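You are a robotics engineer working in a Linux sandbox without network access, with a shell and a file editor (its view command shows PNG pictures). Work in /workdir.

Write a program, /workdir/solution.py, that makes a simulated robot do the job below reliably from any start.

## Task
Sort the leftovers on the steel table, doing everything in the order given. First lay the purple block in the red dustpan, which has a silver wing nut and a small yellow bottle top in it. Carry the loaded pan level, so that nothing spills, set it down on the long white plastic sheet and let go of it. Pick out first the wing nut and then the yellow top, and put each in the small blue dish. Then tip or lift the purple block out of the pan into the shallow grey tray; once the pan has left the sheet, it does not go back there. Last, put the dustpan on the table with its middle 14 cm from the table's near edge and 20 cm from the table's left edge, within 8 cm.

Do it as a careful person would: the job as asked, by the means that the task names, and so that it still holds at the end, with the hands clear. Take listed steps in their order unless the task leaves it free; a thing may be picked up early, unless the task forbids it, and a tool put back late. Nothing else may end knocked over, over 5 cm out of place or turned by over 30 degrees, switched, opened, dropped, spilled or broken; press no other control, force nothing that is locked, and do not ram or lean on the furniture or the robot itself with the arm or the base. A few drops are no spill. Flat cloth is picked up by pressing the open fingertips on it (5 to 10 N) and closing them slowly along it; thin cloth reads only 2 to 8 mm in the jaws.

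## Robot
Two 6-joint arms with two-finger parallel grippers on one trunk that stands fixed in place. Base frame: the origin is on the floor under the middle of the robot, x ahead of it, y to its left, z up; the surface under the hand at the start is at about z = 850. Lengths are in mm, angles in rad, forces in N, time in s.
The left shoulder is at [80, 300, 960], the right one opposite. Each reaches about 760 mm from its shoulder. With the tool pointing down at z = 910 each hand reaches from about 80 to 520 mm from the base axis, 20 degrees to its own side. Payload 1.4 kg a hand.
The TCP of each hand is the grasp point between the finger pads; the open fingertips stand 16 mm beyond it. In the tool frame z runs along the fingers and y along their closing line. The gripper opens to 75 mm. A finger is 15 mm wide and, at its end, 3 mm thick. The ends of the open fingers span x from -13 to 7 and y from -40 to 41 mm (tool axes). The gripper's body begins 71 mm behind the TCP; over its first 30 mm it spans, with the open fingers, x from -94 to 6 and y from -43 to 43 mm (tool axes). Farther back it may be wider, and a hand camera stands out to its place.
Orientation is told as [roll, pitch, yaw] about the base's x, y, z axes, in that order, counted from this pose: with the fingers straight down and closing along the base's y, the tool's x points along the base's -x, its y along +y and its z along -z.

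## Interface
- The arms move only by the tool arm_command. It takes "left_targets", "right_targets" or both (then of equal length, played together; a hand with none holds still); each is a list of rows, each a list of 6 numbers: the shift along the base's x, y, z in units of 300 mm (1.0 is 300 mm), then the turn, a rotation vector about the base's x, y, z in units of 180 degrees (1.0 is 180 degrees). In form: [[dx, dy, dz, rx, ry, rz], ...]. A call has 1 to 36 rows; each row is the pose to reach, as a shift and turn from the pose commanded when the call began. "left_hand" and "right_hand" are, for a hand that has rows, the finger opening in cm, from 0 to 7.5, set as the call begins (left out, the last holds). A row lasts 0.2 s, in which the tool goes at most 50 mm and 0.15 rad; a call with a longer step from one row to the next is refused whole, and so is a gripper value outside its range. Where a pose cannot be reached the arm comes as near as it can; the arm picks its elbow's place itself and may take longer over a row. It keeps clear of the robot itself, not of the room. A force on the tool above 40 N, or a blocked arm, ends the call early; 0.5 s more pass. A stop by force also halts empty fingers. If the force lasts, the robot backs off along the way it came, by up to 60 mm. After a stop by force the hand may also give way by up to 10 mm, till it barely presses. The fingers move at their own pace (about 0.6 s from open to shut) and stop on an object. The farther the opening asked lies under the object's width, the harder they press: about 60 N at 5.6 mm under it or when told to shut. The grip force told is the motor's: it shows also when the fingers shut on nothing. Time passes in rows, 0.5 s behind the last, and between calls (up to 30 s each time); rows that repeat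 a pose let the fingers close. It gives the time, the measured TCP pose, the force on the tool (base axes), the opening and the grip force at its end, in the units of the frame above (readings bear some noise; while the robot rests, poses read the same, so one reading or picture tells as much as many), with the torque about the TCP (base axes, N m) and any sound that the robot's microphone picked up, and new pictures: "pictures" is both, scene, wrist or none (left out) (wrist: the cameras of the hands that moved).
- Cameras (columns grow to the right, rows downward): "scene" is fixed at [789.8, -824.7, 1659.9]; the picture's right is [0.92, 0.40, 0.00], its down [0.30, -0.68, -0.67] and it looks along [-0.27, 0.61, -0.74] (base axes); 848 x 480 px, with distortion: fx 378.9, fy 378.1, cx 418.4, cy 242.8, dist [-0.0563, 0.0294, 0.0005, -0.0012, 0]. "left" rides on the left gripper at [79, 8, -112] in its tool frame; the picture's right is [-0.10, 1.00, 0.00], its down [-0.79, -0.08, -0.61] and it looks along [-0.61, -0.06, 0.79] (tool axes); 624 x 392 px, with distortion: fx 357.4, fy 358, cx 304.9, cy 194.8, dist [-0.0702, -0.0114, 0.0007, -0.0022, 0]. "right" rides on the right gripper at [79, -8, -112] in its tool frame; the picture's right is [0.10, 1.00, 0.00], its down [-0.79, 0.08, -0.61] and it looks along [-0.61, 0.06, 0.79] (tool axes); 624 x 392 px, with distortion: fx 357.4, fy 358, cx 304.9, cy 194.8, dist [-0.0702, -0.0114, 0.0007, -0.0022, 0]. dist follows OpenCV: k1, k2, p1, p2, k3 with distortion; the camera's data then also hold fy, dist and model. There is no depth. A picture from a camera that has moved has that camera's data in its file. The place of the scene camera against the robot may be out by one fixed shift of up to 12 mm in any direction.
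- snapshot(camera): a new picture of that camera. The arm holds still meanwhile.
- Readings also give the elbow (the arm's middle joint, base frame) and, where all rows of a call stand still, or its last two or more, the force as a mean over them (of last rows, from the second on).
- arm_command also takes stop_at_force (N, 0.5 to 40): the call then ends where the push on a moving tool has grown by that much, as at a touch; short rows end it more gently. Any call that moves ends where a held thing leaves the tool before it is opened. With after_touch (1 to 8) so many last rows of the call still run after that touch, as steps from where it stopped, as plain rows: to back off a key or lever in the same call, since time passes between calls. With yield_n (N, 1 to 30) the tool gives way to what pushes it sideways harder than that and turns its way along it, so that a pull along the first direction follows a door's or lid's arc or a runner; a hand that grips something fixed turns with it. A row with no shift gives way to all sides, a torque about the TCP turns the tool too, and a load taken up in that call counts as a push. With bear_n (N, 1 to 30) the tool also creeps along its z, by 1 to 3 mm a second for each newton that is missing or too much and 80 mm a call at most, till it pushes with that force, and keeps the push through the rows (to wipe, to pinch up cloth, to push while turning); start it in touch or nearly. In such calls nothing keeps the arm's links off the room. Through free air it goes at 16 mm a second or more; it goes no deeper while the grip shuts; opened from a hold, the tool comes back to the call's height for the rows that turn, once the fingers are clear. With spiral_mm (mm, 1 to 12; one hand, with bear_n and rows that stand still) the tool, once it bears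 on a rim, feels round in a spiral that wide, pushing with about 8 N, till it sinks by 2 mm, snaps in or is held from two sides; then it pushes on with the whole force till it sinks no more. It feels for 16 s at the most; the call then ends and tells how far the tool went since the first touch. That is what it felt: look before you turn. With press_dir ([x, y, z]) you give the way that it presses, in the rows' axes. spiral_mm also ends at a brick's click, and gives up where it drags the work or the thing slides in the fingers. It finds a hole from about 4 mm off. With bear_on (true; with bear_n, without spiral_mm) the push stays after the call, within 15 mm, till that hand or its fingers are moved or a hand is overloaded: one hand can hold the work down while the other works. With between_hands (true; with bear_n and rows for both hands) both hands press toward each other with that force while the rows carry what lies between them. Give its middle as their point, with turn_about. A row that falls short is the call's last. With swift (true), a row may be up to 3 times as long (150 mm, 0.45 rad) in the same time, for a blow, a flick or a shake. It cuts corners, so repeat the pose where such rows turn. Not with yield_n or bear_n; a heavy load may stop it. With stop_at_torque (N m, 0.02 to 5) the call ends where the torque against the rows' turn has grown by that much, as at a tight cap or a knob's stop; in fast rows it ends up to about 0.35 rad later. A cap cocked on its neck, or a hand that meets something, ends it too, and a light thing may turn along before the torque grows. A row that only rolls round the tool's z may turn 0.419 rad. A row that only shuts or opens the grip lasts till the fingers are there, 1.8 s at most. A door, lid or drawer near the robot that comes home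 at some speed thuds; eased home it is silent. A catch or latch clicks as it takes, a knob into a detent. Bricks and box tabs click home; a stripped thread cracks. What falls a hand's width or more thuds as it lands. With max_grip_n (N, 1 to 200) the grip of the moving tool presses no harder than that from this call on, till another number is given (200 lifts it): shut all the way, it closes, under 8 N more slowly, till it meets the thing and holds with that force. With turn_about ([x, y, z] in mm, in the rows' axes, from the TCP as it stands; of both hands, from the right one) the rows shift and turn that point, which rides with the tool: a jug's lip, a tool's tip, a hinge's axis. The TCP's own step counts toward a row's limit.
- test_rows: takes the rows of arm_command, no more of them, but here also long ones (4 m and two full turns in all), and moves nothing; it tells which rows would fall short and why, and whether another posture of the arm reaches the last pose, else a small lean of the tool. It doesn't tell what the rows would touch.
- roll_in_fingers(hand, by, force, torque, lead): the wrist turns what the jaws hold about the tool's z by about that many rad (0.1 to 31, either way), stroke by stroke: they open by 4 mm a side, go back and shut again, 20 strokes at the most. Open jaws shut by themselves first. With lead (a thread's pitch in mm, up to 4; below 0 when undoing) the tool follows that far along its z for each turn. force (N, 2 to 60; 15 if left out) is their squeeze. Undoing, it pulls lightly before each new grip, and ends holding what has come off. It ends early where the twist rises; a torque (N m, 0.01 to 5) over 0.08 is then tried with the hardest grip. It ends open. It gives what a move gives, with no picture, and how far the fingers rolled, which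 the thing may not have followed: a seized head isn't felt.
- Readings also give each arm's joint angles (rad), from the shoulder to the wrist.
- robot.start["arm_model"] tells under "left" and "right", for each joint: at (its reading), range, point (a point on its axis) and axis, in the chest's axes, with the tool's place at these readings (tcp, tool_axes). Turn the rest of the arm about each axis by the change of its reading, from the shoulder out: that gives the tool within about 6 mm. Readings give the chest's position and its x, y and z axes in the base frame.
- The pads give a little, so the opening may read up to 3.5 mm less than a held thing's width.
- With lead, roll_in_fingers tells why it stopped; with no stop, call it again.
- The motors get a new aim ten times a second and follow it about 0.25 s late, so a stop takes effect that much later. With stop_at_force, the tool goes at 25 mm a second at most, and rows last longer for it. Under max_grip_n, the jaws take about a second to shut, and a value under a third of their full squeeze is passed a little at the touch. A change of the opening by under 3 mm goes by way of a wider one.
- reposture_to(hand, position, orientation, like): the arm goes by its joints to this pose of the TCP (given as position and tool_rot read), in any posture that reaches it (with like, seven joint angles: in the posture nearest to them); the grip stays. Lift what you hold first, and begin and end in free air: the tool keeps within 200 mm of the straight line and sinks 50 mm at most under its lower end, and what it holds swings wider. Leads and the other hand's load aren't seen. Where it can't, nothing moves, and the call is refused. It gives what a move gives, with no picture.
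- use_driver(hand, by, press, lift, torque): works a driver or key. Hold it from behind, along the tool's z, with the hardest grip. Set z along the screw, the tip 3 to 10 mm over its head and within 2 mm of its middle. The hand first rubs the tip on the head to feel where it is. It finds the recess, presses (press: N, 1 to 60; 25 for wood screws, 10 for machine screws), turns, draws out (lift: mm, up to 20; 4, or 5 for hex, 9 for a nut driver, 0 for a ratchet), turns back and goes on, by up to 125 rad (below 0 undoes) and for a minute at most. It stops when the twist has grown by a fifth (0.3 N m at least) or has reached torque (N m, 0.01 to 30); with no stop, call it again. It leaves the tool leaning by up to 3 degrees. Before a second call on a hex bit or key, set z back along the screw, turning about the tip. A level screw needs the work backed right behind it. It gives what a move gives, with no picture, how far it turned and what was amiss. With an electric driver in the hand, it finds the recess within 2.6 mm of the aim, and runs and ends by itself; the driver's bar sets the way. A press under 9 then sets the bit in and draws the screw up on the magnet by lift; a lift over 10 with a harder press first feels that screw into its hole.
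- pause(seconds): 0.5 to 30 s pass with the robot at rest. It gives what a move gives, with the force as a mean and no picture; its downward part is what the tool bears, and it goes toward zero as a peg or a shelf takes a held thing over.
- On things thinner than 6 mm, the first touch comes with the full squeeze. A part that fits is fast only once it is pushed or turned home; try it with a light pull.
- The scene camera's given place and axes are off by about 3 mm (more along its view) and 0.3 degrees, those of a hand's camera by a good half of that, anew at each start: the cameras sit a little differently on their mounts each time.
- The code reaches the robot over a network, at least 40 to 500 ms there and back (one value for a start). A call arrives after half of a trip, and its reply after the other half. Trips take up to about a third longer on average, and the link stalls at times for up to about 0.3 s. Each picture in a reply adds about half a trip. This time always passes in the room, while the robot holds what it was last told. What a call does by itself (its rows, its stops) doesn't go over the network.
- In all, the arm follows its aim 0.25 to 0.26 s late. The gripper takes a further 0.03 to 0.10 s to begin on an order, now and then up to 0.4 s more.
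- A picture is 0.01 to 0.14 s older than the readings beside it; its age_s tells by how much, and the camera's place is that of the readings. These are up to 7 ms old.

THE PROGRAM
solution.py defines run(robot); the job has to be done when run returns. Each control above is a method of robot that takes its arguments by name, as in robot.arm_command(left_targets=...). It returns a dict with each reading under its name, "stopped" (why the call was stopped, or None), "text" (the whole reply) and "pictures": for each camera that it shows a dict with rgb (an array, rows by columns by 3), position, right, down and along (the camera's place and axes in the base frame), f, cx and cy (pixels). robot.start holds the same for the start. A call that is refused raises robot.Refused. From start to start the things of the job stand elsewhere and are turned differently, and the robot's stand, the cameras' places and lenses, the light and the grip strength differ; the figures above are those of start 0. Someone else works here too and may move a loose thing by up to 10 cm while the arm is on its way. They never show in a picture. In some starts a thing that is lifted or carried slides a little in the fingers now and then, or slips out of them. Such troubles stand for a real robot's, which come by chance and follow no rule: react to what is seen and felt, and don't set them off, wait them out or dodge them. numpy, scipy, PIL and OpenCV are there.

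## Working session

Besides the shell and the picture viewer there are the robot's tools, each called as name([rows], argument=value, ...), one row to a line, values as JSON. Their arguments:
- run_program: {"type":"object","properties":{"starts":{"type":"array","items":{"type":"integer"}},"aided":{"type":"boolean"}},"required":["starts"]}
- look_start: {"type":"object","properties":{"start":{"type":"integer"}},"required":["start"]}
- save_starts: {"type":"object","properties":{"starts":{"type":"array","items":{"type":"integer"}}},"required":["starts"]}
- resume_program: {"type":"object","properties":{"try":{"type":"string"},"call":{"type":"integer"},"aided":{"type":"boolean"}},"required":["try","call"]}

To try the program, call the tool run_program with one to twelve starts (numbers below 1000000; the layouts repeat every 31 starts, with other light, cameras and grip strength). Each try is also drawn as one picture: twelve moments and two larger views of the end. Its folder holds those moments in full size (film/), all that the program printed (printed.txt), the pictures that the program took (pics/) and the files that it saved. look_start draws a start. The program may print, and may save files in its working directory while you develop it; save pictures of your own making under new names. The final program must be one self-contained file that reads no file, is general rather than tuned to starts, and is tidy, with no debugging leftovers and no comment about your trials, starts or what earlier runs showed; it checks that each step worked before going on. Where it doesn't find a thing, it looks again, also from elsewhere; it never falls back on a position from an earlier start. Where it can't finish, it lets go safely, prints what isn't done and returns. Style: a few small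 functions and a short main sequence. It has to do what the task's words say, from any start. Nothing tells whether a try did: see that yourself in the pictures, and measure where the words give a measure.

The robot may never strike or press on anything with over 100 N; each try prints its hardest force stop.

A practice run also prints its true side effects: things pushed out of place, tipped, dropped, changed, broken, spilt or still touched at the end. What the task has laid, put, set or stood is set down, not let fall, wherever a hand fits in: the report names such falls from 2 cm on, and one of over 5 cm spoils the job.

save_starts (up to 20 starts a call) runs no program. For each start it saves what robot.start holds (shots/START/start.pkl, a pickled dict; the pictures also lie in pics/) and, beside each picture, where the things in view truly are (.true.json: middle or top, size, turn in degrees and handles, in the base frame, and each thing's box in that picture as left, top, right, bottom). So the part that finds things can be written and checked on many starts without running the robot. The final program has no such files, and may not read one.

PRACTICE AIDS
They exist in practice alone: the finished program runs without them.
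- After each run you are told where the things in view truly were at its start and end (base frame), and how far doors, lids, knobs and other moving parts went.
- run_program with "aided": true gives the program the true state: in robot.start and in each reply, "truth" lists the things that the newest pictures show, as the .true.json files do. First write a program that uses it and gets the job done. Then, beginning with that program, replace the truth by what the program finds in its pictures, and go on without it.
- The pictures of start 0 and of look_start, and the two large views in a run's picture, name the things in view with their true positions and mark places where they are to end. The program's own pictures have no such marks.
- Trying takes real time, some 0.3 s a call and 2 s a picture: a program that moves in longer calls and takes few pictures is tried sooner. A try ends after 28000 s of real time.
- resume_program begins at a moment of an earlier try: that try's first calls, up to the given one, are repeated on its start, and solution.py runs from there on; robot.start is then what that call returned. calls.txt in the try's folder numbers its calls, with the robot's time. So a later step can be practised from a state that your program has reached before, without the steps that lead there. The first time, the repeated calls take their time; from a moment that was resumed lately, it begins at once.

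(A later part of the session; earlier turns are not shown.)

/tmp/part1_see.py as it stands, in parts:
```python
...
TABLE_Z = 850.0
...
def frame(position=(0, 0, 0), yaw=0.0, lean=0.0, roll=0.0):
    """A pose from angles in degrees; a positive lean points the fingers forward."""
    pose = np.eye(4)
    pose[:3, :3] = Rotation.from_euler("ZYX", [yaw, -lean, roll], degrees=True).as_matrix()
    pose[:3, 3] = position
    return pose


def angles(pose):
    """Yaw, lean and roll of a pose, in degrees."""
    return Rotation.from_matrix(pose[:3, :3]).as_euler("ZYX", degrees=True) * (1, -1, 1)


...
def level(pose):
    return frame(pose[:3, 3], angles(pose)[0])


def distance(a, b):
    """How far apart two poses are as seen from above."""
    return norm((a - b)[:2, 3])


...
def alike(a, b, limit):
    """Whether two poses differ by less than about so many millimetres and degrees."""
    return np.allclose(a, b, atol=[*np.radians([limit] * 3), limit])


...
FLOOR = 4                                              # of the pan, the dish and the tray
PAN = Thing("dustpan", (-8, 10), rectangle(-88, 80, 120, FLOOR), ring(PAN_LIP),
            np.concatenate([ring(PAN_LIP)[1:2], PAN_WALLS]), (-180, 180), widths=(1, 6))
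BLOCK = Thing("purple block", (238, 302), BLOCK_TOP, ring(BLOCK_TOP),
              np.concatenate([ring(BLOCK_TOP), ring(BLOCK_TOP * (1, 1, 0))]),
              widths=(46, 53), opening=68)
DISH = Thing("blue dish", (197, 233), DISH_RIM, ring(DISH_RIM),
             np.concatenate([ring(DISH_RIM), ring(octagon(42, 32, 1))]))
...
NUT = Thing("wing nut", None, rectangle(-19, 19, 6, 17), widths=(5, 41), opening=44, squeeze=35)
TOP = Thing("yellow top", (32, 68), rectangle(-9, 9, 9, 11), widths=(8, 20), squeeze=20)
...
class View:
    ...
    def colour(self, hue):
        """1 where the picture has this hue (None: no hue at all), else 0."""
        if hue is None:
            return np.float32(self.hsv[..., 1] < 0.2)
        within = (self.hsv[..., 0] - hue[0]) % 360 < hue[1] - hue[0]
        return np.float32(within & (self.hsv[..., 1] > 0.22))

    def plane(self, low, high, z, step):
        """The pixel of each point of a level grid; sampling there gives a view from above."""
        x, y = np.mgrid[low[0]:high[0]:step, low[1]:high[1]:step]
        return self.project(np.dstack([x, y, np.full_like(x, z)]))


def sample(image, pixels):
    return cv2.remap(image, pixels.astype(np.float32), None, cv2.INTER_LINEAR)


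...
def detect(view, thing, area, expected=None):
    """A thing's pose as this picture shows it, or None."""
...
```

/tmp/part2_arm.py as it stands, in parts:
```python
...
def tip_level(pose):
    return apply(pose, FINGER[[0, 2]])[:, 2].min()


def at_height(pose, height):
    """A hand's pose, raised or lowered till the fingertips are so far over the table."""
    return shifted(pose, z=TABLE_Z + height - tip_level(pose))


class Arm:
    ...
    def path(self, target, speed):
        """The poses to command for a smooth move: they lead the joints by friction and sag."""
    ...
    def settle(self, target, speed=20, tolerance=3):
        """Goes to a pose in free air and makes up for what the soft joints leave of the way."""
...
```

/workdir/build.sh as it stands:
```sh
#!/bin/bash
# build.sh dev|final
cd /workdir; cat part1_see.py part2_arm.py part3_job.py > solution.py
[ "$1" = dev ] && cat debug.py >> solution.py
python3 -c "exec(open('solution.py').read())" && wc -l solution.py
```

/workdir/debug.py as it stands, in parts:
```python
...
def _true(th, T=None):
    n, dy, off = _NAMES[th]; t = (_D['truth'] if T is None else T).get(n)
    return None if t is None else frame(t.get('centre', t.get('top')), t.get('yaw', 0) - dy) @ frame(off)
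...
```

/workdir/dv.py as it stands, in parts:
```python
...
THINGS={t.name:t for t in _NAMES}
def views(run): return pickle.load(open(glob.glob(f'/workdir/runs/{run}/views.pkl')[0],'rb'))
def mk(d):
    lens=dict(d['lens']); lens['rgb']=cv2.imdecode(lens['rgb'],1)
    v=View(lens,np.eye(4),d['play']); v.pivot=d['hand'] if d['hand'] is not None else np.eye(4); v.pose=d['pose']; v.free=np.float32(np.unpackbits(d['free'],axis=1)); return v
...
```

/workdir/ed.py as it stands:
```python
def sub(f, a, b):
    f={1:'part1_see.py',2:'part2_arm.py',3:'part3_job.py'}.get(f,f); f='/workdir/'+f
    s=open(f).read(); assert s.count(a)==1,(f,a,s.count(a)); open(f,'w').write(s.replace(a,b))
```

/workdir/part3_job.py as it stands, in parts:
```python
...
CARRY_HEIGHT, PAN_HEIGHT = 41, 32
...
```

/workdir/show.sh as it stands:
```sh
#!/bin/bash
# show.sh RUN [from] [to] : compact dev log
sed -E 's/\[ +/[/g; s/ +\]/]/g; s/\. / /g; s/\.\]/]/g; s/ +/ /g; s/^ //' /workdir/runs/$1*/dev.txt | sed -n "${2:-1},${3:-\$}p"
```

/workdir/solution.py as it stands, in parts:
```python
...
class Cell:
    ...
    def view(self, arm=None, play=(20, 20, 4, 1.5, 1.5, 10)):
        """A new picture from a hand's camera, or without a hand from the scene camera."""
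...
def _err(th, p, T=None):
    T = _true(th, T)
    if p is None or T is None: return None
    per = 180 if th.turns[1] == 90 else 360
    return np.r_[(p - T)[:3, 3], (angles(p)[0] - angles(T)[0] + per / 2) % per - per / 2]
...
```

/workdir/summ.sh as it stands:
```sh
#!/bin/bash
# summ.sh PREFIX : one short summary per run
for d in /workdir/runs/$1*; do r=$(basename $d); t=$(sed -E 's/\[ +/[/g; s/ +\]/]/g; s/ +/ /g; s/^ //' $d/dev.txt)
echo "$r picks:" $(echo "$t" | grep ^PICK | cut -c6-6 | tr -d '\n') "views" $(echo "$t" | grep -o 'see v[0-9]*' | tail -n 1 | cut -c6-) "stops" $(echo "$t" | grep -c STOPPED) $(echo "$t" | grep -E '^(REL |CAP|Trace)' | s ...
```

```bash
cd /workdir && cat > /tmp/e.py <<'E'
import sys; sys.path.insert(0,'/workdir')
from ed import sub
sub(3,'''    height = FLOOR + 10 * (container is DISH)
''','''    height = FLOOR + 13 * (container is DISH)          # the fingertips stay above those parts
''')
sub(3,'''    here = level(arm.pose @ arm.held)
    here[2, 3] = TABLE_Z + PAN_HEIGHT
''','''    here, first_grip = level(arm.pose @ arm.held), inv(arm.held)
    here[2, 3] = TABLE_Z + PAN_HEIGHT
''')
sub(3,'''        if distance(here, goal) < 1:
            break
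''','''        sliding = not alike(inv(arm.held), first_grip, 15)
        if sliding or distance(here, goal) < 1:
            break
''')
sub(3,'''        arm.settle(at_height(goal, 29), tolerance=2)''','''        arm.settle(at_height(goal, 30), tolerance=2)''')
E
python3 /tmp/e.py && ./build.sh final && python3 mock.py 3 0.2 && ./build.sh dev
```

```text
1027 solution.py
0 ok 162; 1 ok 177; 2 ok 157; 1101 solution.py
```

run_program(starts=[318,331,332,333,334,335,336,337,338,339], aided=true)

```text
start 318: the program ran to its end; ended at 265 s after 155 calls; force stops 0; side effects: none; picture: runs/026_start318/film.png
truly, at the start (base frame, mm): purple acrylic block middle [550.0, 348.0, 856.0], turned 25.0 degrees; dustpan middle [598.0, 150.0, 882.0], turned 180.0 degrees; white acrylic offcut middle [550.0, -85.0, 851.0], turned 90.0 degrees; wing nut middle [560.0, 90.0, 863.0], turned 90.0 degrees; dish for end caps top [401.0, -406.0, 854.0], turned 173.0 degrees; yellow bottle top middle [560.0, 210.0, 859.0], turned 90.0 degrees; tray for cut strokes top [570.0, -380.0, 853.0], turned -180.0 degrees; bare back strip of the steel table top [495.0, -500.0, 850.0], turned 90.0 degrees; silicone end cap middle [380.0, -390.0, 857.0], turned -42.0 degrees; silicone end cap middle [403.0, -393.0, 857.0], turned -144.0 degrees; silicone end cap middle [427.0, -396.0, 857.0], turned -171.0 degrees; silicone end cap middle [377.0, -416.0, 857.0], turned -109.0 degrees; silicone end cap middle [401.0, -419.0, 857.0], turned -170.0 degrees; silicone end cap middle [424.0, -422.0, 857.0], turned -82.0 degrees; length of soft neon flex middle [686.0, -411.0, 855.0]
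truly, at the end (base frame, mm): purple acrylic block middle [579.0, -382.0, 860.0], turned 0.0 degrees; dustpan middle [526.0, 275.0, 882.0], turned -179.0 degrees; white acrylic offcut middle [550.0, -85.0, 851.0], turned 90.0 degrees; wing nut middle [386.0, -405.0, 864.0], turned 78.0 degrees; dish for end caps top [401.0, -406.0, 854.0], turned 174.0 degrees; yellow bottle top middle [413.0, -409.0, 863.0], turned 35.0 degrees; tray for cut strokes top [570.0, -380.0, 853.0], turned 180.0 degrees; bare back strip of the steel table top [495.0, -500.0, 850.0], turned 90.0 degrees; silicone end cap middle [380.0, -390.0, 857.0], turned -42.0 degrees; silicone end cap middle [403.0, -393.0, 857.0], turned -144.0 degrees; silicone end cap middle [375.0, -421.0, 857.0], turned -113.0 degrees; silicone end cap middle [427.0, -396.0, 857.0], turned -171.0 degrees; silicone end cap middle [401.0, -419.0, 857.0], turned -170.0 degrees; silicone end cap middle [424.0, -422.0, 857.0], turned -82.0 degrees; length of soft neon flex middle [686.0, -411.0, 855.0]

start 331: the program ran to its end; ended at 271 s after 157 calls; force stops 0; side effects: none; picture: runs/026_start331/film.png
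truly, at the start (base frame, mm): purple acrylic block middle [469.0, 351.0, 856.0], turned -3.0 degrees; dustpan middle [598.0, 150.0, 882.0], turned 180.0 degrees; white acrylic offcut middle [550.0, -85.0, 851.0], turned 90.0 degrees; wing nut middle [560.0, 90.0, 863.0], turned 90.0 degrees; dish for end caps top [390.0, -278.0, 854.0], turned 67.0 degrees; yellow bottle top middle [560.0, 210.0, 859.0], turned 90.0 degrees; tray for cut strokes top [570.0, -380.0, 853.0], turned -180.0 degrees; bare back strip of the steel table top [495.0, -500.0, 850.0], turned 90.0 degrees; silicone end cap middle [392.0, -306.0, 857.0], turned 82.0 degrees; silicone end cap middle [402.0, -284.0, 857.0], turned 110.0 degrees; silicone end cap middle [368.0, -296.0, 857.0], turned 172.0 degrees; silicone end cap middle [378.0, -274.0, 857.0], turned 84.0 degrees; silicone end cap middle [411.0, -262.0, 857.0], turned -149.0 degrees; silicone end cap middle [387.0, -252.0, 857.0], turned 145.0 degrees; length of soft neon flex middle [686.0, -411.0, 855.0]
truly, at the end (base frame, mm): purple acrylic block middle [573.0, -392.0, 860.0], turned 0.0 degrees; dustpan middle [519.0, 265.0, 882.0], turned -179.0 degrees; white acrylic offcut middle [550.0, -85.0, 851.0], turned 90.0 degrees; wing nut middle [387.0, -292.0, 864.0], turned -22.0 degrees; dish for end caps top [390.0, -278.0, 854.0], turned 67.0 degrees; yellow bottle top middle [397.0, -267.0, 863.0], turned 154.0 degrees; tray for cut strokes top [570.0, -380.0, 853.0], turned 180.0 degrees; bare back strip of the steel table top [495.0, -500.0, 850.0], turned 90.0 degrees; silicone end cap middle [368.0, -296.0, 857.0], turned 172.0 degrees; silicone end cap middle [378.0, -274.0, 857.0], turned 84.0 degrees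; silicone end cap middle [392.0, -306.0, 857.0], turned 82.0 degrees; silicone end cap middle [402.0, -284.0, 857.0], turned 110.0 degrees; silicone end cap middle [387.0, -252.0, 857.0], turned 145.0 degrees; silicone end cap middle [411.0, -262.0, 857.0], turned -149.0 degrees; length of soft neon flex middle [686.0, -411.0, 855.0]

start 332: the program ran to its end; ended at 318 s after 162 calls; force stops 0; side effects: none; picture: runs/026_start332/film.png
truly, at the start (base frame, mm): purple acrylic block middle [447.0, 301.0, 856.0], turned -111.0 degrees; dustpan middle [598.0, 100.0, 882.0], turned 180.0 degrees; white acrylic offcut middle [550.0, -135.0, 851.0], turned 90.0 degrees; wing nut middle [560.0, 40.0, 863.0], turned 90.0 degrees; dish for end caps top [410.0, -428.0, 854.0], turned -81.0 degrees; yellow bottle top middle [560.0, 160.0, 859.0], turned 90.0 degrees; tray for cut strokes top [570.0, -430.0, 853.0], turned -180.0 degrees; bare back strip of the steel table top [495.0, -550.0, 850.0], turned 90.0 degrees; silicone end cap middle [419.0, -401.0, 857.0], turned 24.0 degrees; silicone end cap middle [393.0, -405.0, 857.0], turned -65.0 degrees; silicone end cap middle [423.0, -425.0, 857.0], turned -64.0 degrees; silicone end cap middle [397.0, -429.0, 857.0], turned -38.0 degrees; silicone end cap middle [427.0, -449.0, 857.0], turned -3.0 degrees; silicone end cap middle [401.0, -453.0, 857.0], turned 64.0 degrees; length of soft neon flex middle [686.0, -461.0, 855.0]
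truly, at the end (base frame, mm): purple acrylic block middle [557.0, -446.0, 860.0], turned 179.0 degrees; dustpan middle [530.0, 225.0, 882.0], turned 180.0 degrees; white acrylic offcut middle [550.0, -135.0, 851.0], turned 90.0 degrees; wing nut middle [412.0, -407.0, 863.0], turned 15.0 degrees; dish for end caps top [410.0, -428.0, 854.0], turned -81.0 degrees; yellow bottle top middle [415.0, -441.0, 864.0], turned 103.0 degrees; tray for cut strokes top [570.0, -430.0, 853.0], turned 180.0 degrees; bare back strip of the steel table top [495.0, -550.0, 850.0], turned 90.0 degrees; silicone end cap middle [393.0, -405.0, 857.0], turned -65.0 degrees; silicone end cap middle [420.0, -398.0, 857.0], turned 28.0 degrees; silicone end cap middle [397.0, -429.0, 857.0], turned -38.0 degrees; silicone end cap middle [423.0, -425.0, 857.0], turned -64.0 degrees; silicone end cap middle [401.0, -453.0, 857.0], turned 64.0 degrees; silicone end cap middle [427.0, -449.0, 857.0], turned -3.0 degrees; length of soft neon flex middle [686.0, -461.0, 855.0]

start 333: the program ran to its end; ended at 297 s after 159 calls; force stops 0; side effects: none; picture: runs/026_start333/film.png
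truly, at the start (base frame, mm): purple acrylic block middle [585.0, 337.0, 856.0], turned 179.0 degrees; dustpan middle [648.0, 150.0, 882.0], turned 180.0 degrees; white acrylic offcut middle [600.0, -85.0, 851.0], turned 90.0 degrees; wing nut middle [610.0, 90.0, 863.0], turned 90.0 degrees; dish for end caps top [437.0, -425.0, 854.0], turned -80.0 degrees; yellow bottle top middle [610.0, 210.0, 859.0], turned 90.0 degrees; tray for cut strokes top [620.0, -380.0, 853.0], turned -180.0 degrees; bare back strip of the steel table top [545.0, -500.0, 850.0], turned 90.0 degrees; silicone end cap middle [420.0, -403.0, 857.0], turned -65.0 degrees; silicone end cap middle [445.0, -398.0, 857.0], turned 25.0 degrees; silicone end cap middle [424.0, -426.0, 857.0], turned -37.0 degrees; silicone end cap middle [450.0, -422.0, 857.0], turned -63.0 degrees; silicone end cap middle [428.0, -450.0, 857.0], turned 64.0 degrees; silicone end cap middle [454.0, -445.0, 857.0], turned -2.0 degrees; length of soft neon flex middle [736.0, -411.0, 855.0]
truly, at the end (base frame, mm): purple acrylic block middle [605.0, -381.0, 860.0], turned 167.0 degrees; dustpan middle [575.0, 275.0, 882.0], turned -179.0 degrees; white acrylic offcut middle [600.0, -85.0, 851.0], turned 90.0 degrees; wing nut middle [437.0, -413.0, 864.0], turned 26.0 degrees; dish for end caps top [437.0, -425.0, 854.0], turned -80.0 degrees; yellow bottle top middle [439.0, -437.0, 859.0], turned 36.0 degrees; tray for cut strokes top [620.0, -380.0, 853.0], turned -180.0 degrees; bare back strip of the steel table top [545.0, -500.0, 850.0], turned 90.0 degrees; silicone end cap middle [420.0, -403.0, 857.0], turned -65.0 degrees; silicone end cap middle [445.0, -398.0, 857.0], turned 25.0 degrees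; silicone end cap middle [422.0, -429.0, 857.0], turned -36.0 degrees; silicone end cap middle [450.0, -422.0, 857.0], turned -63.0 degrees; silicone end cap middle [428.0, -450.0, 857.0], turned 64.0 degrees; silicone end cap middle [454.0, -445.0, 857.0], turned -3.0 degrees; length of soft neon flex middle [736.0, -411.0, 855.0]

start 334: the program ran to its end; ended at 293 s after 156 calls; force stops 0; side effects: none; picture: runs/026_start334/film.png
truly, at the start (base frame, mm): purple acrylic block middle [471.0, 355.0, 856.0], turned 27.0 degrees; dustpan middle [598.0, 150.0, 882.0], turned 180.0 degrees; white acrylic offcut middle [550.0, -85.0, 851.0], turned 90.0 degrees; wing nut middle [560.0, 90.0, 863.0], turned 90.0 degrees; dish for end caps top [398.0, -415.0, 854.0], turned 167.0 degrees; yellow bottle top middle [560.0, 210.0, 859.0], turned 90.0 degrees; tray for cut strokes top [570.0, -380.0, 853.0], turned -180.0 degrees; bare back strip of the steel table top [495.0, -500.0, 850.0], turned 90.0 degrees; silicone end cap middle [379.0, -397.0, 857.0], turned -49.0 degrees; silicone end cap middle [402.0, -403.0, 857.0], turned -151.0 degrees; silicone end cap middle [425.0, -408.0, 857.0], turned -178.0 degrees; silicone end cap middle [373.0, -422.0, 857.0], turned -115.0 degrees; silicone end cap middle [396.0, -428.0, 857.0], turned -176.0 degrees; silicone end cap middle [419.0, -433.0, 857.0], turned -88.0 degrees; length of soft neon flex middle [686.0, -411.0, 855.0]
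truly, at the end (base frame, mm): purple acrylic block middle [577.0, -390.0, 860.0], turned 0.0 degrees; dustpan middle [526.0, 275.0, 882.0], turned -179.0 degrees; white acrylic offcut middle [550.0, -85.0, 851.0], turned 90.0 degrees; wing nut middle [387.0, -410.0, 864.0], turned 76.0 degrees; dish for end caps top [398.0, -415.0, 854.0], turned 167.0 degrees; yellow bottle top middle [410.0, -417.0, 859.0], turned 20.0 degrees; tray for cut strokes top [571.0, -384.0, 853.0], turned 180.0 degrees; bare back strip of the steel table top [495.0, -500.0, 850.0], turned 90.0 degrees; silicone end cap middle [379.0, -397.0, 857.0], turned -49.0 degrees; silicone end cap middle [402.0, -403.0, 857.0], turned -151.0 degrees; silicone end cap middle [373.0, -422.0, 857.0], turned -115.0 degrees; silicone end cap middle [425.0, -408.0, 857.0], turned -178.0 degrees; silicone end cap middle [396.0, -428.0, 857.0], turned -176.0 degrees; silicone end cap middle [419.0, -433.0, 857.0], turned -88.0 degrees; length of soft neon flex middle [686.0, -411.0, 855.0]

start 335: the program ran to its end; ended at 307 s after 158 calls; force stops 0; side effects: none; picture: runs/026_start335/film.png
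truly, at the start (base frame, mm): purple acrylic block middle [477.0, 308.0, 856.0], turned -15.0 degrees; dustpan middle [648.0, 100.0, 882.0], turned 180.0 degrees; white acrylic offcut middle [600.0, -135.0, 851.0], turned 90.0 degrees; wing nut middle [610.0, 40.0, 863.0], turned 90.0 degrees; dish for end caps top [454.0, -328.0, 854.0], turned -80.0 degrees; yellow bottle top middle [610.0, 160.0, 859.0], turned 90.0 degrees; tray for cut strokes top [620.0, -430.0, 853.0], turned -180.0 degrees; bare back strip of the steel table top [545.0, -550.0, 850.0], turned 90.0 degrees; silicone end cap middle [437.0, -306.0, 857.0], turned -65.0 degrees; silicone end cap middle [441.0, -329.0, 857.0], turned -37.0 degrees; silicone end cap middle [462.0, -301.0, 857.0], turned 25.0 degrees; silicone end cap middle [445.0, -353.0, 857.0], turned 64.0 degrees; silicone end cap middle [467.0, -325.0, 857.0], turned -63.0 degrees; silicone end cap middle [471.0, -348.0, 857.0], turned -2.0 degrees; length of soft neon flex middle [736.0, -461.0, 855.0]
truly, at the end (base frame, mm): purple acrylic block middle [609.0, -431.0, 860.0], turned 0.0 degrees; dustpan middle [578.0, 227.0, 882.0], turned 180.0 degrees; white acrylic offcut middle [600.0, -135.0, 851.0], turned 90.0 degrees; wing nut middle [455.0, -316.0, 864.0], turned 9.0 degrees; dish for end caps top [454.0, -328.0, 854.0], turned -80.0 degrees; yellow bottle top middle [454.0, -340.0, 859.0], turned 19.0 degrees; tray for cut strokes top [621.0, -431.0, 853.0], turned -180.0 degrees; bare back strip of the steel table top [545.0, -550.0, 850.0], turned 90.0 degrees; silicone end cap middle [437.0, -306.0, 857.0], turned -65.0 degrees; silicone end cap middle [441.0, -329.0, 857.0], turned -37.0 degrees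; silicone end cap middle [462.0, -301.0, 857.0], turned 25.0 degrees; silicone end cap middle [445.0, -353.0, 857.0], turned 64.0 degrees; silicone end cap middle [467.0, -325.0, 857.0], turned -63.0 degrees; silicone end cap middle [471.0, -348.0, 857.0], turned -2.0 degrees; length of soft neon flex middle [736.0, -461.0, 855.0]

start 336: the program ran to its end; ended at 272 s after 155 calls; force stops 0; side effects: none; picture: runs/026_start336/film.png
truly, at the start (base frame, mm): purple acrylic block middle [534.0, 322.0, 856.0], turned 16.0 degrees; dustpan middle [648.0, 150.0, 882.0], turned 180.0 degrees; white acrylic offcut middle [600.0, -85.0, 851.0], turned 90.0 degrees; wing nut middle [610.0, 90.0, 863.0], turned 90.0 degrees; dish for end caps top [448.0, -326.0, 854.0], turned 154.0 degrees; yellow bottle top middle [610.0, 210.0, 859.0], turned 90.0 degrees; tray for cut strokes top [620.0, -380.0, 853.0], turned -180.0 degrees; bare back strip of the steel table top [545.0, -500.0, 850.0], turned 90.0 degrees; silicone end cap middle [433.0, -304.0, 857.0], turned -61.0 degrees; silicone end cap middle [422.0, -328.0, 857.0], turned -128.0 degrees; silicone end cap middle [455.0, -315.0, 857.0], turned -163.0 degrees; silicone end cap middle [443.0, -338.0, 857.0], turned 171.0 degrees; silicone end cap middle [476.0, -325.0, 857.0], turned 170.0 degrees; silicone end cap middle [465.0, -349.0, 857.0], turned -101.0 degrees; length of soft neon flex middle [736.0, -411.0, 855.0]
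truly, at the end (base frame, mm): purple acrylic block middle [605.0, -390.0, 860.0], turned -1.0 degrees; dustpan middle [575.0, 278.0, 882.0], turned -179.0 degrees; white acrylic offcut middle [600.0, -85.0, 851.0], turned 90.0 degrees; wing nut middle [439.0, -319.0, 864.0], turned 82.0 degrees; dish for end caps top [448.0, -326.0, 854.0], turned 154.0 degrees; yellow bottle top middle [459.0, -331.0, 859.0], turned 12.0 degrees; tray for cut strokes top [620.0, -381.0, 853.0], turned -180.0 degrees; bare back strip of the steel table top [545.0, -500.0, 850.0], turned 90.0 degrees; silicone end cap middle [422.0, -328.0, 857.0], turned -128.0 degrees; silicone end cap middle [433.0, -304.0, 857.0], turned -61.0 degrees; silicone end cap middle [443.0, -338.0, 857.0], turned 171.0 degrees; silicone end cap middle [455.0, -315.0, 857.0], turned -163.0 degrees; silicone end cap middle [465.0, -349.0, 857.0], turned -101.0 degrees; silicone end cap middle [476.0, -325.0, 857.0], turned 170.0 degrees; length of soft neon flex middle [736.0, -411.0, 855.0]

start 337: the program ran to its end; ended at 279 s after 155 calls; force stops 0; side effects: none; picture: runs/026_start337/film.png
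truly, at the start (base frame, mm): purple acrylic block middle [444.0, 334.0, 856.0], turned -170.0 degrees; dustpan middle [598.0, 150.0, 882.0], turned 180.0 degrees; white acrylic offcut middle [550.0, -85.0, 851.0], turned 90.0 degrees; wing nut middle [560.0, 90.0, 863.0], turned 90.0 degrees; dish for end caps top [398.0, -286.0, 854.0], turned -73.0 degrees; yellow bottle top middle [560.0, 210.0, 859.0], turned 90.0 degrees; tray for cut strokes top [570.0, -380.0, 853.0], turned -180.0 degrees; bare back strip of the steel table top [495.0, -500.0, 850.0], turned 90.0 degrees; silicone end cap middle [392.0, -312.0, 857.0], turned 71.0 degrees; silicone end cap middle [385.0, -289.0, 857.0], turned -31.0 degrees; silicone end cap middle [417.0, -304.0, 857.0], turned 5.0 degrees; silicone end cap middle [410.0, -281.0, 857.0], turned -56.0 degrees; silicone end cap middle [378.0, -266.0, 857.0], turned -58.0 degrees; silicone end cap middle [403.0, -258.0, 857.0], turned 31.0 degrees; length of soft neon flex middle [686.0, -411.0, 855.0]
truly, at the end (base frame, mm): purple acrylic block middle [579.0, -385.0, 860.0], turned 180.0 degrees; dustpan middle [526.0, 275.0, 882.0], turned -180.0 degrees; white acrylic offcut middle [550.0, -85.0, 851.0], turned 90.0 degrees; wing nut middle [394.0, -277.0, 864.0], turned 17.0 degrees; dish for end caps top [398.0, -286.0, 854.0], turned -73.0 degrees; yellow bottle top middle [398.0, -296.0, 859.0], turned -38.0 degrees; tray for cut strokes top [570.0, -380.0, 853.0], turned -180.0 degrees; bare back strip of the steel table top [495.0, -500.0, 850.0], turned 90.0 degrees; silicone end cap middle [379.0, -306.0, 857.0], turned -15.0 degrees; silicone end cap middle [378.0, -266.0, 857.0], turned -58.0 degrees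; silicone end cap middle [392.0, -312.0, 857.0], turned 71.0 degrees; silicone end cap middle [410.0, -281.0, 857.0], turned -56.0 degrees; silicone end cap middle [403.0, -258.0, 857.0], turned 31.0 degrees; silicone end cap middle [417.0, -304.0, 857.0], turned 5.0 degrees; length of soft neon flex middle [686.0, -411.0, 855.0]

start 338: the program ran to its end; ended at 298 s after 176 calls; force stops 0; side effects: none; picture: runs/026_start338/film.png
truly, at the start (base frame, mm): purple acrylic block middle [566.0, 351.0, 856.0], turned -38.0 degrees; dustpan middle [598.0, 150.0, 882.0], turned 180.0 degrees; white acrylic offcut middle [550.0, -85.0, 851.0], turned 90.0 degrees; wing nut middle [560.0, 90.0, 863.0], turned 90.0 degrees; dish for end caps top [392.0, -273.0, 854.0], turned 115.0 degrees; yellow bottle top middle [560.0, 210.0, 859.0], turned 90.0 degrees; tray for cut strokes top [570.0, -380.0, 853.0], turned -180.0 degrees; bare back strip of the steel table top [495.0, -500.0, 850.0], turned 90.0 degrees; silicone end cap middle [391.0, -301.0, 857.0], turned -140.0 degrees; silicone end cap middle [414.0, -290.0, 857.0], turned 130.0 degrees; silicone end cap middle [381.0, -279.0, 857.0], turned 132.0 degrees; silicone end cap middle [404.0, -268.0, 857.0], turned 158.0 degrees; silicone end cap middle [370.0, -258.0, 857.0], turned -167.0 degrees; silicone end cap middle [394.0, -247.0, 857.0], turned -101.0 degrees; length of soft neon flex middle [686.0, -411.0, 855.0]
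truly, at the end (base frame, mm): purple acrylic block middle [574.0, -387.0, 860.0], turned 0.0 degrees; dustpan middle [528.0, 275.0, 882.0], turned 180.0 degrees; white acrylic offcut middle [550.0, -85.0, 851.0], turned 90.0 degrees; wing nut middle [383.0, -261.0, 862.0], turned -173.0 degrees; dish for end caps top [392.0, -273.0, 854.0], turned 115.0 degrees; yellow bottle top middle [399.0, -287.0, 863.0], turned -43.0 degrees; tray for cut strokes top [570.0, -380.0, 853.0], turned 180.0 degrees; bare back strip of the steel table top [495.0, -500.0, 850.0], turned 90.0 degrees; silicone end cap middle [371.0, -259.0, 859.0], turned -167.0 degrees; silicone end cap middle [381.0, -279.0, 857.0], turned 132.0 degrees; silicone end cap middle [391.0, -301.0, 857.0], turned -140.0 degrees; silicone end cap middle [404.0, -268.0, 857.0], turned 158.0 degrees; silicone end cap middle [394.0, -247.0, 858.0], turned -101.0 degrees; silicone end cap middle [415.0, -291.0, 857.0], turned 131.0 degrees; length of soft neon flex middle [686.0, -411.0, 855.0]

start 339: the program ran to its end; ended at 382 s after 210 calls; force stops 0; side effects: none; picture: runs/026_start339/film.png
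truly, at the start (base frame, mm): purple acrylic block middle [489.0, 328.0, 856.0], turned 159.0 degrees; dustpan middle [648.0, 150.0, 882.0], turned 180.0 degrees; white acrylic offcut middle [600.0, -85.0, 851.0], turned 90.0 degrees; wing nut middle [610.0, 90.0, 863.0], turned 90.0 degrees; dish for end caps top [435.0, -258.0, 854.0], turned -90.0 degrees; yellow bottle top middle [610.0, 210.0, 859.0], turned 90.0 degrees; tray for cut strokes top [545.0, -449.0, 853.0], turned -91.0 degrees; bare back strip of the steel table top [545.0, -500.0, 850.0], turned 90.0 degrees; silicone end cap middle [422.0, -281.0, 857.0], turned 55.0 degrees; silicone end cap middle [422.0, -257.0, 857.0], turned -47.0 degrees; silicone end cap middle [448.0, -281.0, 857.0], turned -12.0 degrees; silicone end cap middle [448.0, -257.0, 857.0], turned -73.0 degrees; silicone end cap middle [422.0, -233.0, 857.0], turned -74.0 degrees; silicone end cap middle [448.0, -233.0, 857.0], turned 15.0 degrees; length of soft neon flex middle [736.0, -411.0, 855.0]
truly, at the end (base frame, mm): purple acrylic block middle [546.0, -458.0, 860.0], turned 178.0 degrees; dustpan middle [576.0, 271.0, 882.0], turned -179.0 degrees; white acrylic offcut middle [600.0, -85.0, 851.0], turned 90.0 degrees; wing nut middle [441.0, -241.0, 865.0], turned 6.0 degrees; dish for end caps top [435.0, -258.0, 854.0], turned -89.0 degrees; yellow bottle top middle [433.0, -266.0, 859.0], turned 170.0 degrees; tray for cut strokes top [547.0, -452.0, 853.0], turned -91.0 degrees; bare back strip of the steel table top [545.0, -500.0, 850.0], turned 90.0 degrees; silicone end cap middle [422.0, -281.0, 857.0], turned 55.0 degrees; silicone end cap middle [421.0, -257.0, 857.0], turned -47.0 degrees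; silicone end cap middle [448.0, -281.0, 857.0], turned -12.0 degrees; silicone end cap middle [448.0, -257.0, 857.0], turned -73.0 degrees; silicone end cap middle [422.0, -233.0, 857.0], turned -74.0 degrees; silicone end cap middle [447.0, -229.0, 857.0], turned 23.0 degrees; length of soft neon flex middle [736.0, -411.0, 855.0]
```

```bash
cd /workdir; ./summ.sh 026; grep -h CALIB runs/026*/dev.txt | grep -c "0. 0. 0. 0. 0"; for s in 337 338; do echo == $s; ./show.sh 026_start$s | grep -A5 "^REL [gw]" | cut -c1-200; done; echo == 339; ./show.sh 026_start339 | grep -E "^(PICK|STOPPED|TRANSFER|MOVE_PAN)|grip 0|None" | cut -c1-100
```

```text
026_start318 picks: pdwypd views 49 stops 0 block [-33 1 4]~[-31 2 4] g nut [-15 -2 15]~[-12 0 16] w top [9 -3 15]~[11 -1 17] block [9 -2 5]~[1 0 4]
026_start331 picks: pdwypd views 49 stops 0 block [-32 -3 4]~[-30 2 4] g nut [-15 -3 14]~[-13 1 16] w top [13 -3 12]~[11 0 15] block [3 -12 5]~[2 -1 4]
026_start332 picks: pdwypd views 48 stops 0 block [-29 0 4]~[-32 3 4] g nut [-9 7 16]~[-10 2 20] w top [13 8 14]~[13 1 18] block [-13 -17 5]~[-20 1 4]
026_start333 picks: pdwypd views 49 stops 0 block [-28 0 4]~[-30 2 4] g nut [-11 2 15]~[-12 -1 17] w top [16 -1 16]~[13 0 18] block [-15 -1 4]~[-19 -1 4]
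026_start334 picks: pdwypd views 48 stops 0 block [-32 0 4]~[-32 2 4] g nut [-12 2 17]~[-11 0 19] w top [14 -3 16]~[13 1 18] block [6 -7 4]~[0 -2 4]
026_start335 picks: ppdwypd views 47 stops 0 block [-29 3 5]~[-30 2 4] g nut [-13 3 17]~[-12 -2 17] w top [10 1 18]~[12 0 18] block [-12 -1 4]~[-19 -1 4]
026_start336 picks: pdwypd views 46 stops 0 block [-28 0 5]~[-28 1 4] g nut [-11 2 16]~[-11 -1 17] w top [13 -2 18]~[12 0 19] block [-15 -9 4]~[-20 -1 4]
026_start337 picks: pdwypd views 48 stops 0 block [-31 3 4]~[-30 2 4] g nut [-9 0 16]~[-12 -1 16] w top [10 -3 18]~[12 -1 17] block [10 -5 4]~[-2 1 4]
026_start338 picks: pddwypd views 54 stops 1 block [-31 2 4]~[-30 2 4] g nut [-16 -2 13]~[-11 0 17] w top [5 -1 21]~[12 0 17] block [4 -4 4]~[1 -1 4]
026_start339 picks: pddddwyypd views 59 stops 3 block [-29 3 4]~[-30 0 4] g nut [-11 0 20]~[-12 2 20] w top [8 -1 13]~[12 1 18] block [-7 0 4]~[0 -2 4]
0
== 337
REL g nut [-9 0 16] believed [-12 -1 16]
RELEASE
TRUE wing nut [394 -277 864 17 0] 854.0
#83 r grip 22 -> 21.5 0.1
#84 r move [385 -280 937][17 30 0] err [-0.3 0.2 -0.6] [0 0 0] gap 21.5 h 5
#85 r move [342 -293 937][17 30 0] err [1.4 -0.6 0.6] [0 0 0] gap 21.5 h 5
--
REL w top [10 -3 18] believed [12 -1 17]
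RELEASE
TRUE yellow bo [398 -296 859 322 0] 854.0
#107 r grip 28 -> 28.0 0.0
#108 r move [397 -295 937][-58 30 -1] err [-0.7 0 -2.1] [0 0 0] gap 28.0 h 1
#109 r move [372 -257 937][-58 30 -1] err [0.2 0.4 -0.5] [0 0 0] gap 28.0 h 1
== 338
REL g nut [-16 -2 13] believed [-11 0 17]
RELEASE
TRUE wing nut [383 -261 862 187 77] 853.0
#106 r grip 21 -> 21.1 0.1
#107 r move [387 -263 937][26 35 0] err [0.9 -0.2 0.4] [0 0 0] gap 21.1 h 4
#108 r move [342 -285 937][26 36 0] err [2.1 1.6 2.1] [0 0 0] gap 21.1 h 4
--
REL w top [5 -1 21] believed [12 0 17]
RELEASE
TRUE yellow bo [399 -287 863 317 26] 853.0
#125 r grip 28 -> 27.8 0.2
#126 r move [395 -283 937][-50 36 -1] err [0.4 0.1 -0.7] [0 0 0] gap 27.8 h 0
#127 r move [363 -244 937][-50 36 -1] err [1.2 0.1 0.8] [0 0 0] gap 27.8 h 0
== 339
TRANSFER purple block dustpan
PICK purple block dustpan
#26 l grip 0 -> 49.0 59.2
see v11 l ing nut None err None
MOVE_PAN
PICK dustpan dustpan
#45 l grip 0 -> 2.8 59.0
STOPPED stopped in row 10 (left hand): the held thing left the tool; the commanded pose is now the m
PICK dustpan dustpan
#65 l grip 0 -> 2.8 59.0
STOPPED stopped in row 2 (left hand): the held thing left the tool; the commanded pose is now the me
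PICK dustpan dustpan
#78 l grip 0 -> 2.8 58.6
STOPPED stopped in row 10 (left hand): the held thing left the tool; the commanded pose is now the m
PICK dustpan dustpan
#94 l grip 0 -> 2.8 58.9
TRANSFER wing nut blue dish
PICK wing nut blue dish
#119 r grip 0 -> 13.1 34.7
TRANSFER yellow top blue dish
PICK yellow top blue dish
see v40 r low top None err None
see v41 r low top None err None
#144 r grip 0 -> 0.0 14.6
PICK yellow top blue dish
see v43 r low top None err None
#153 r grip 0 -> 17.2 16.0
TRANSFER purple block grey tray
PICK purple block grey tray
#173 r grip 0 -> 49.0 59.2
see v49 r ey tray None err None m0.35
see v51 r ey tray None err None m0.30
MOVE_PAN
PICK dustpan dustpan
#195 l grip 0 -> 2.6 59.2
```

```bash
cd /workdir && ./show.sh 026_start339 | awk '/^TRANSFER yellow/{c=1} /^DELIVER/{c=0} c' | cut -c1-100; python3 dv.py 026_start339 39 40 41 43
```

```text
TRANSFER yellow top blue dish
PICK yellow top blue dish
#134 r grip 40 -> 40.1 0.1
#135 r move [501 -2 936][-10 45 0] err [1.2 -1.1 -0.4] [0 0 0] gap 40.1 h 7
see v39 r dustpan [566 -79 854][-1 1 -1] err [3.7 -9.9 0.8 -0.4] f0.95
see v39 r e block [556 -86 851][-3 -1 6] err [20.9 -20.4 -5.7 -1.8] f0.88 m1.13 f0.88 f0.36
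see v39 r low top [579 -21 858][0 0 0] err [17.8 -12.2 1 83]
#137 r move [572 -21 899][0 40 0] err [1.8 0.4 0.9] [0 0 0] gap 40.1 h 13
TRUE purple ac [536 -66 863 179 0] 857.0
TRUE dustpan [601 -70 885 179 0] 853.0
TRUE yellow bo [562 -9 862 97 0] 857.0
#138 r move [572 -21 868][0 40 0] err [3.6 1 11.1] [-1 1 1] gap 40.1 h 13
see v40 r low top None err None
#140 r move [576 -20 895][-1 41 1] err [-1.2 0 -8.4] [0 -1 -1] gap 40.1 h 9
#141 r move [572 -21 899][0 40 0] err [1.1 0.6 -2.4] [0 0 0] gap 40.1 h 9
#142 r move [572 -21 868][0 40 0] err [2.9 1.5 7.3] [0 1 1] gap 40.1 h 9
see v41 r low top None err None
TRUE yellow bo [554 -11 862 96 0] 857.0
#144 r grip 0 -> 0.0 14.6
#145 r grip 40 -> 40.0 0.0
PICK yellow top blue dish
#146 r move [576 -21 937][0 41 0] err [0.7 0.5 -4.4] [0 0 0] gap 40.0 h 8
#147 r grip 40 -> 40.0 0.0
#148 r move [517 -21 937][0 40 0] err [0.9 -1.9 -6.2] [0 -1 -1] gap 40.0 h 8
see v42 r dustpan [566 -78 856][-1 0 0] err [2.8 -8.4 3.4 -0.5] f0.99
see v42 r e block [546 -76 855][-2 -1 2] err [9.7 -11.3 -2.1 -1.3] f1.00
see v42 r low top [563 -19 858][0 0 0] err [9.4 -8.2 1 84]
#150 r move [557 -18 899][-10 40 0] err [1.6 -0.5 0.9] [0 0 0] gap 40.0 h 9
#151 r move [557 -18 868][-10 40 0] err [2.1 2.5 8.4] [0 1 1] gap 40.0 h 9
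see v43 r low top None err None
TRUE yellow bo [555 -9 862 98 1] 857.0
#153 r grip 0 -> 17.2 16.0
```

View /tmp/a.png

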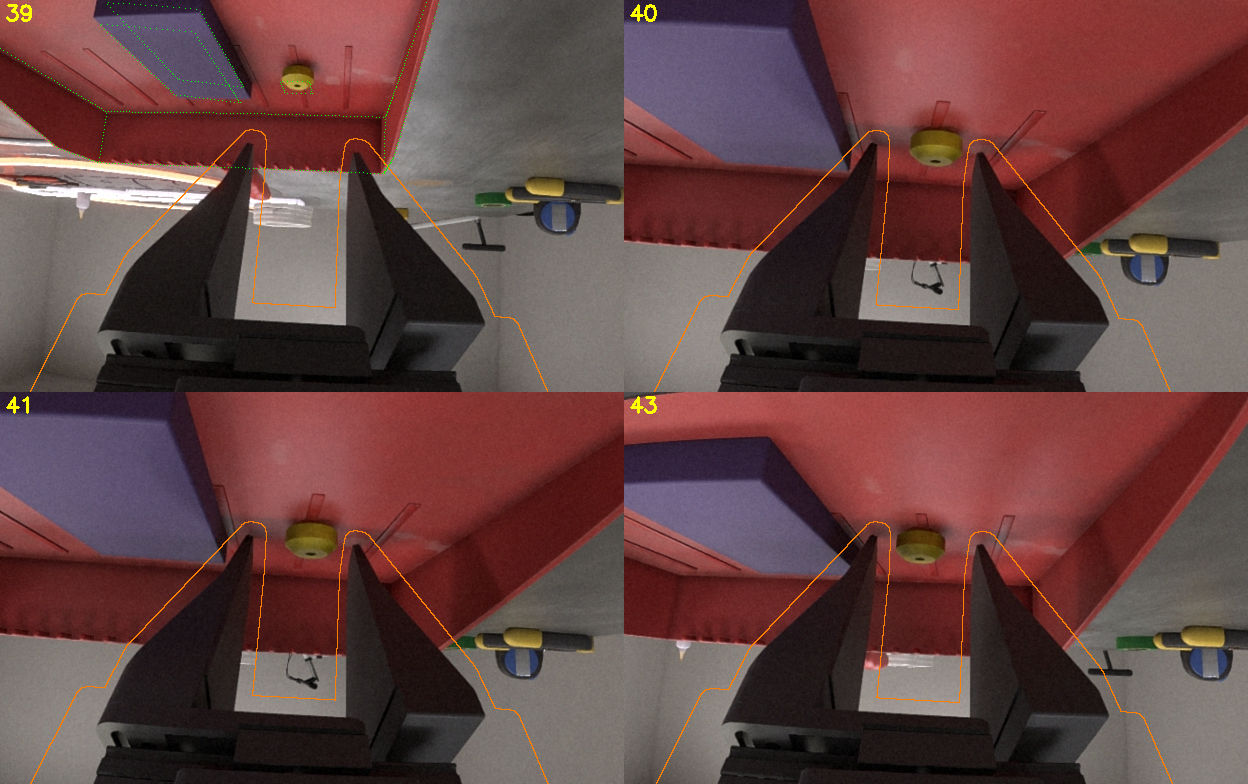

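```bash
cd /workdir && cat > top_data.py <<'E'
from dv import *; from dv import _true,_err
R=[];H=[]
for f in sorted(glob.glob('/workdir/runs/02[0-6]*/views.pkl')):
  run=f.split('/')[-2]
  for i,d in enumerate(views(run)):
    names=[x[0] for x in d['det']]
    for k,((n,a,p),pose) in enumerate(zip(d['det'],d.get('poses',[]))):
        th=THINGS[n]
        if th not in(TOP,NUT): continue
        T=_true(th,d['truth']); v=None
        if th is TOP:
            v=mk(d); v.pose=pose; area,e=a; z=e[2,3]
            pixels=v.plane(*area,z+5.5,1.0); mask=np.uint8(sample(v.colour(TOP.hue)*v.free,pixels)>.5)
            c,lab=cv2.connectedComponents(cv2.morphologyEx(mask,cv2.MORPH_CLOSE,None))
            for l in range(1,c):
                pts=np.argwhere(lab==l)
                if len(pts)<90: continue
                q=frame((*(pts.mean(0)+area[0]),z)); sl=distance(q,v.pose)/(v.pose[2,3]-z); w,L=sorted(cv2.minAreaRect(pts)[1]); u=(q-v.pose)[:2,3]; u/=norm(u)
                R.append((distance(q,T)<30,sl,w,L,len(pts),(q-T)[:2,3]@u,d['play'][2]==.5,p is not None))
        if d['cam']=='right' and names[:2]==[PAN.name,BLOCK.name] and p is not None and tip_level(d['hand'])<940 and abs((inv(level(d['hand']))@T)[1,3])<25:
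            v=v or mk(d); v.pose=d['poses'][1]; q=detect(v,th,*a); u=level(d['hand'])[:2,0]
            if q is not None: H.append((angles(d['hand'])[1],(p-T)[:2,3]@u,(q-T)[:2,3]@u))
R=np.array(R,float);H=np.array(H)
for lo,hi in((0,1),(1,1.5),(1.5,2),(2,2.5),(2.5,3),(3,9)):
    m=(R[:,0]>0)&(R[:,1]>=lo)&(R[:,1]<hi); t=m&(R[:,6]>0)
    if m.any(): print(lo,hi,m.sum(),'found',int(R[m,7].sum()),'w',np.percentile(R[m,2],[0,50,100]),'L-11s',np.percentile(R[m,3]-11*R[m,1],[0,50,100]),'area',R[m,4].max(),'touch err',t.sum(),R[t,5].mean().round(1) if t.any() else '',R[t,5].std().round(1) if t.any() else '')
F=R[R[:,0]==0]; print('false',len(F),'old',((F[:,2]>8)&(F[:,3]<38)&(F[:,4]<800)).sum(),'new',((F[:,2]>8)&(F[:,2]<26)&(F[:,3]<25+11*F[:,1])).sum())
for lo,hi in((0,27),(27,37),(37,60)):
    m=(H[:,0]>=lo)&(H[:,0]<hi); print('lean',lo,m.sum(),'with block',H[m,1].mean().round(1),H[m,1].std().round(1),'pan only',H[m,2].mean().round(1),H[m,2].std().round(1))
E
time python3 top_data.py
```

```text
0 1 2 found 2 w [16.1 18.  19.8] L-11s [14.1 15.1 16.2] area 364.0 touch err 0  
1 1.5 168 found 152 w [ 6.5 18.9 22.6] L-11s [ 7.6 10.9 20.2] area 598.0 touch err 11 5.6 4.1
1.5 2 139 found 126 w [ 5.8 19.  21.8] L-11s [ 4.4 11.3 19.9] area 634.0 touch err 25 2.1 3.1
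2 2.5 62 found 51 w [ 7.9 18.  20. ] L-11s [ 3.1  9.9 26.4] area 836.0 touch err 26 5.9 4.8
2.5 3 19 found 2 w [13.6 18.8 19.3] L-11s [ 7.3 10.8 12.9] area 670.0 touch err 15 7.8 3.2
3 9 4 found 1 w [17.  18.5 19. ] L-11s [ 3.9  9.6 10.9] area 837.0 touch err 3 13.3 3.0
false 3 old 2 new 2
lean 0 16 with block 3.8 3.5 pan only 2.0 3.1
lean 27 41 with block 2.6 4.5 pan only 1.0 4.3
lean 37 9 with block 14.6 8.4 pan only 7.1 3.6
real	0m24.813s
user	0m24.710s
sys	0m0.824s
```

```bash
cd /workdir && cat > /tmp/e.py <<'E'
import sys; sys.path.insert(0,'/workdir')
from ed import sub
sub(1,'''    """The poses of the patches that have the bottle top's size and colour."""
    pixels = view.plane(*area, z + TOP.face[0, 2] / 2, 1.0)
''','''    """The poses of the patches that have the bottle top's colour and, at that slant, its size."""
    height = TOP.face[0, 2]
    pixels = view.plane(*area, z + height * 2 / 3, 1.0)
''')
sub(1,'''        width, length = sorted(cv2.minAreaRect(points)[1])
        if 90 < len(points) < 800 and width > (14 if label in cut_off else 8) and length < 38:
            yield frame((*(points.mean(axis=0) + area[0]), z))
''','''        pose = frame((*(points.mean(axis=0) + area[0]), z))
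        longest = 23 + height * distance(pose, view.pose) / (view.pose[2, 3] - z)
        width, length = sorted(cv2.minAreaRect(points)[1])
        if len(points) > 90 and (14 if label in cut_off else 8) < width < 27 and length < longest:
            yield pose
''')
sub(3,'''        """Notes a thing if this picture shows it; its size tells how high the hand truly is."""''',
'''        """Notes a thing if this picture shows it; the first one tells how high the hand is."""''')
sub(3,'''        if view.arm and thing.edges is not None:
''','''        if view.play[2] and thing.edges is not None:
''')
sub(3,'''            view.play[2] = 0.2
''','''            view.play[2] = 0
''')
E
python3 /tmp/e.py && cat > /tmp/t.py <<'E'
import sys; sys.path.insert(0,'/workdir')
from dv import *; from dv import _true,_err
R=[]
for f in sorted(glob.glob('/workdir/runs/02[0-6]*/views.pkl')+glob.glob('/workdir/runs/01[5-9]*/views.pkl')):
  run=f.split('/')[-2]
  for i,d in enumerate(views(run)):
    for (n,a,p),pose in zip(d['det'],d.get('poses',[])):
        if n!=TOP.name: continue
        v=mk(d); v.pose=pose; q=detect(v,TOP,*a); e=_err(TOP,q,d['truth']); e0=_err(TOP,p,d['truth'])
        R.append((np.nan if p is None else norm(e0[:2]),np.nan if q is None else norm(e[:2])))
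        if (q is None and p is not None) or R[-1][1]>28: print(run,i,d['cam'],e0,e)
R=np.array(R); print(len(R),np.isnan(R).sum(0),np.nanmedian(R,0),np.nanpercentile(R,95,axis=0))
E
python3 /tmp/t.py; ./build.sh final && awk 'length>100{print FNR": "length}' solution.py; python3 mock.py 3 0.2
```

```text
022_start225 23 right [ 23.7  21.3   1.  -89. ] [ 21.1  19.6   1.  -89. ]
024_start319 7 left [-41.7   5.2   0.  -90. ] [-43.8   5.    0.  -90. ]
538 [99 54] [6.4 5.4] [23.2 21. ]
1030 solution.py
0 ok 162; 1 ok 171; 2 ok 157; 
```

```bash
cd /workdir && ./build.sh final && cp solution.py bak/solution_027.py
```

```text
1030 solution.py
```

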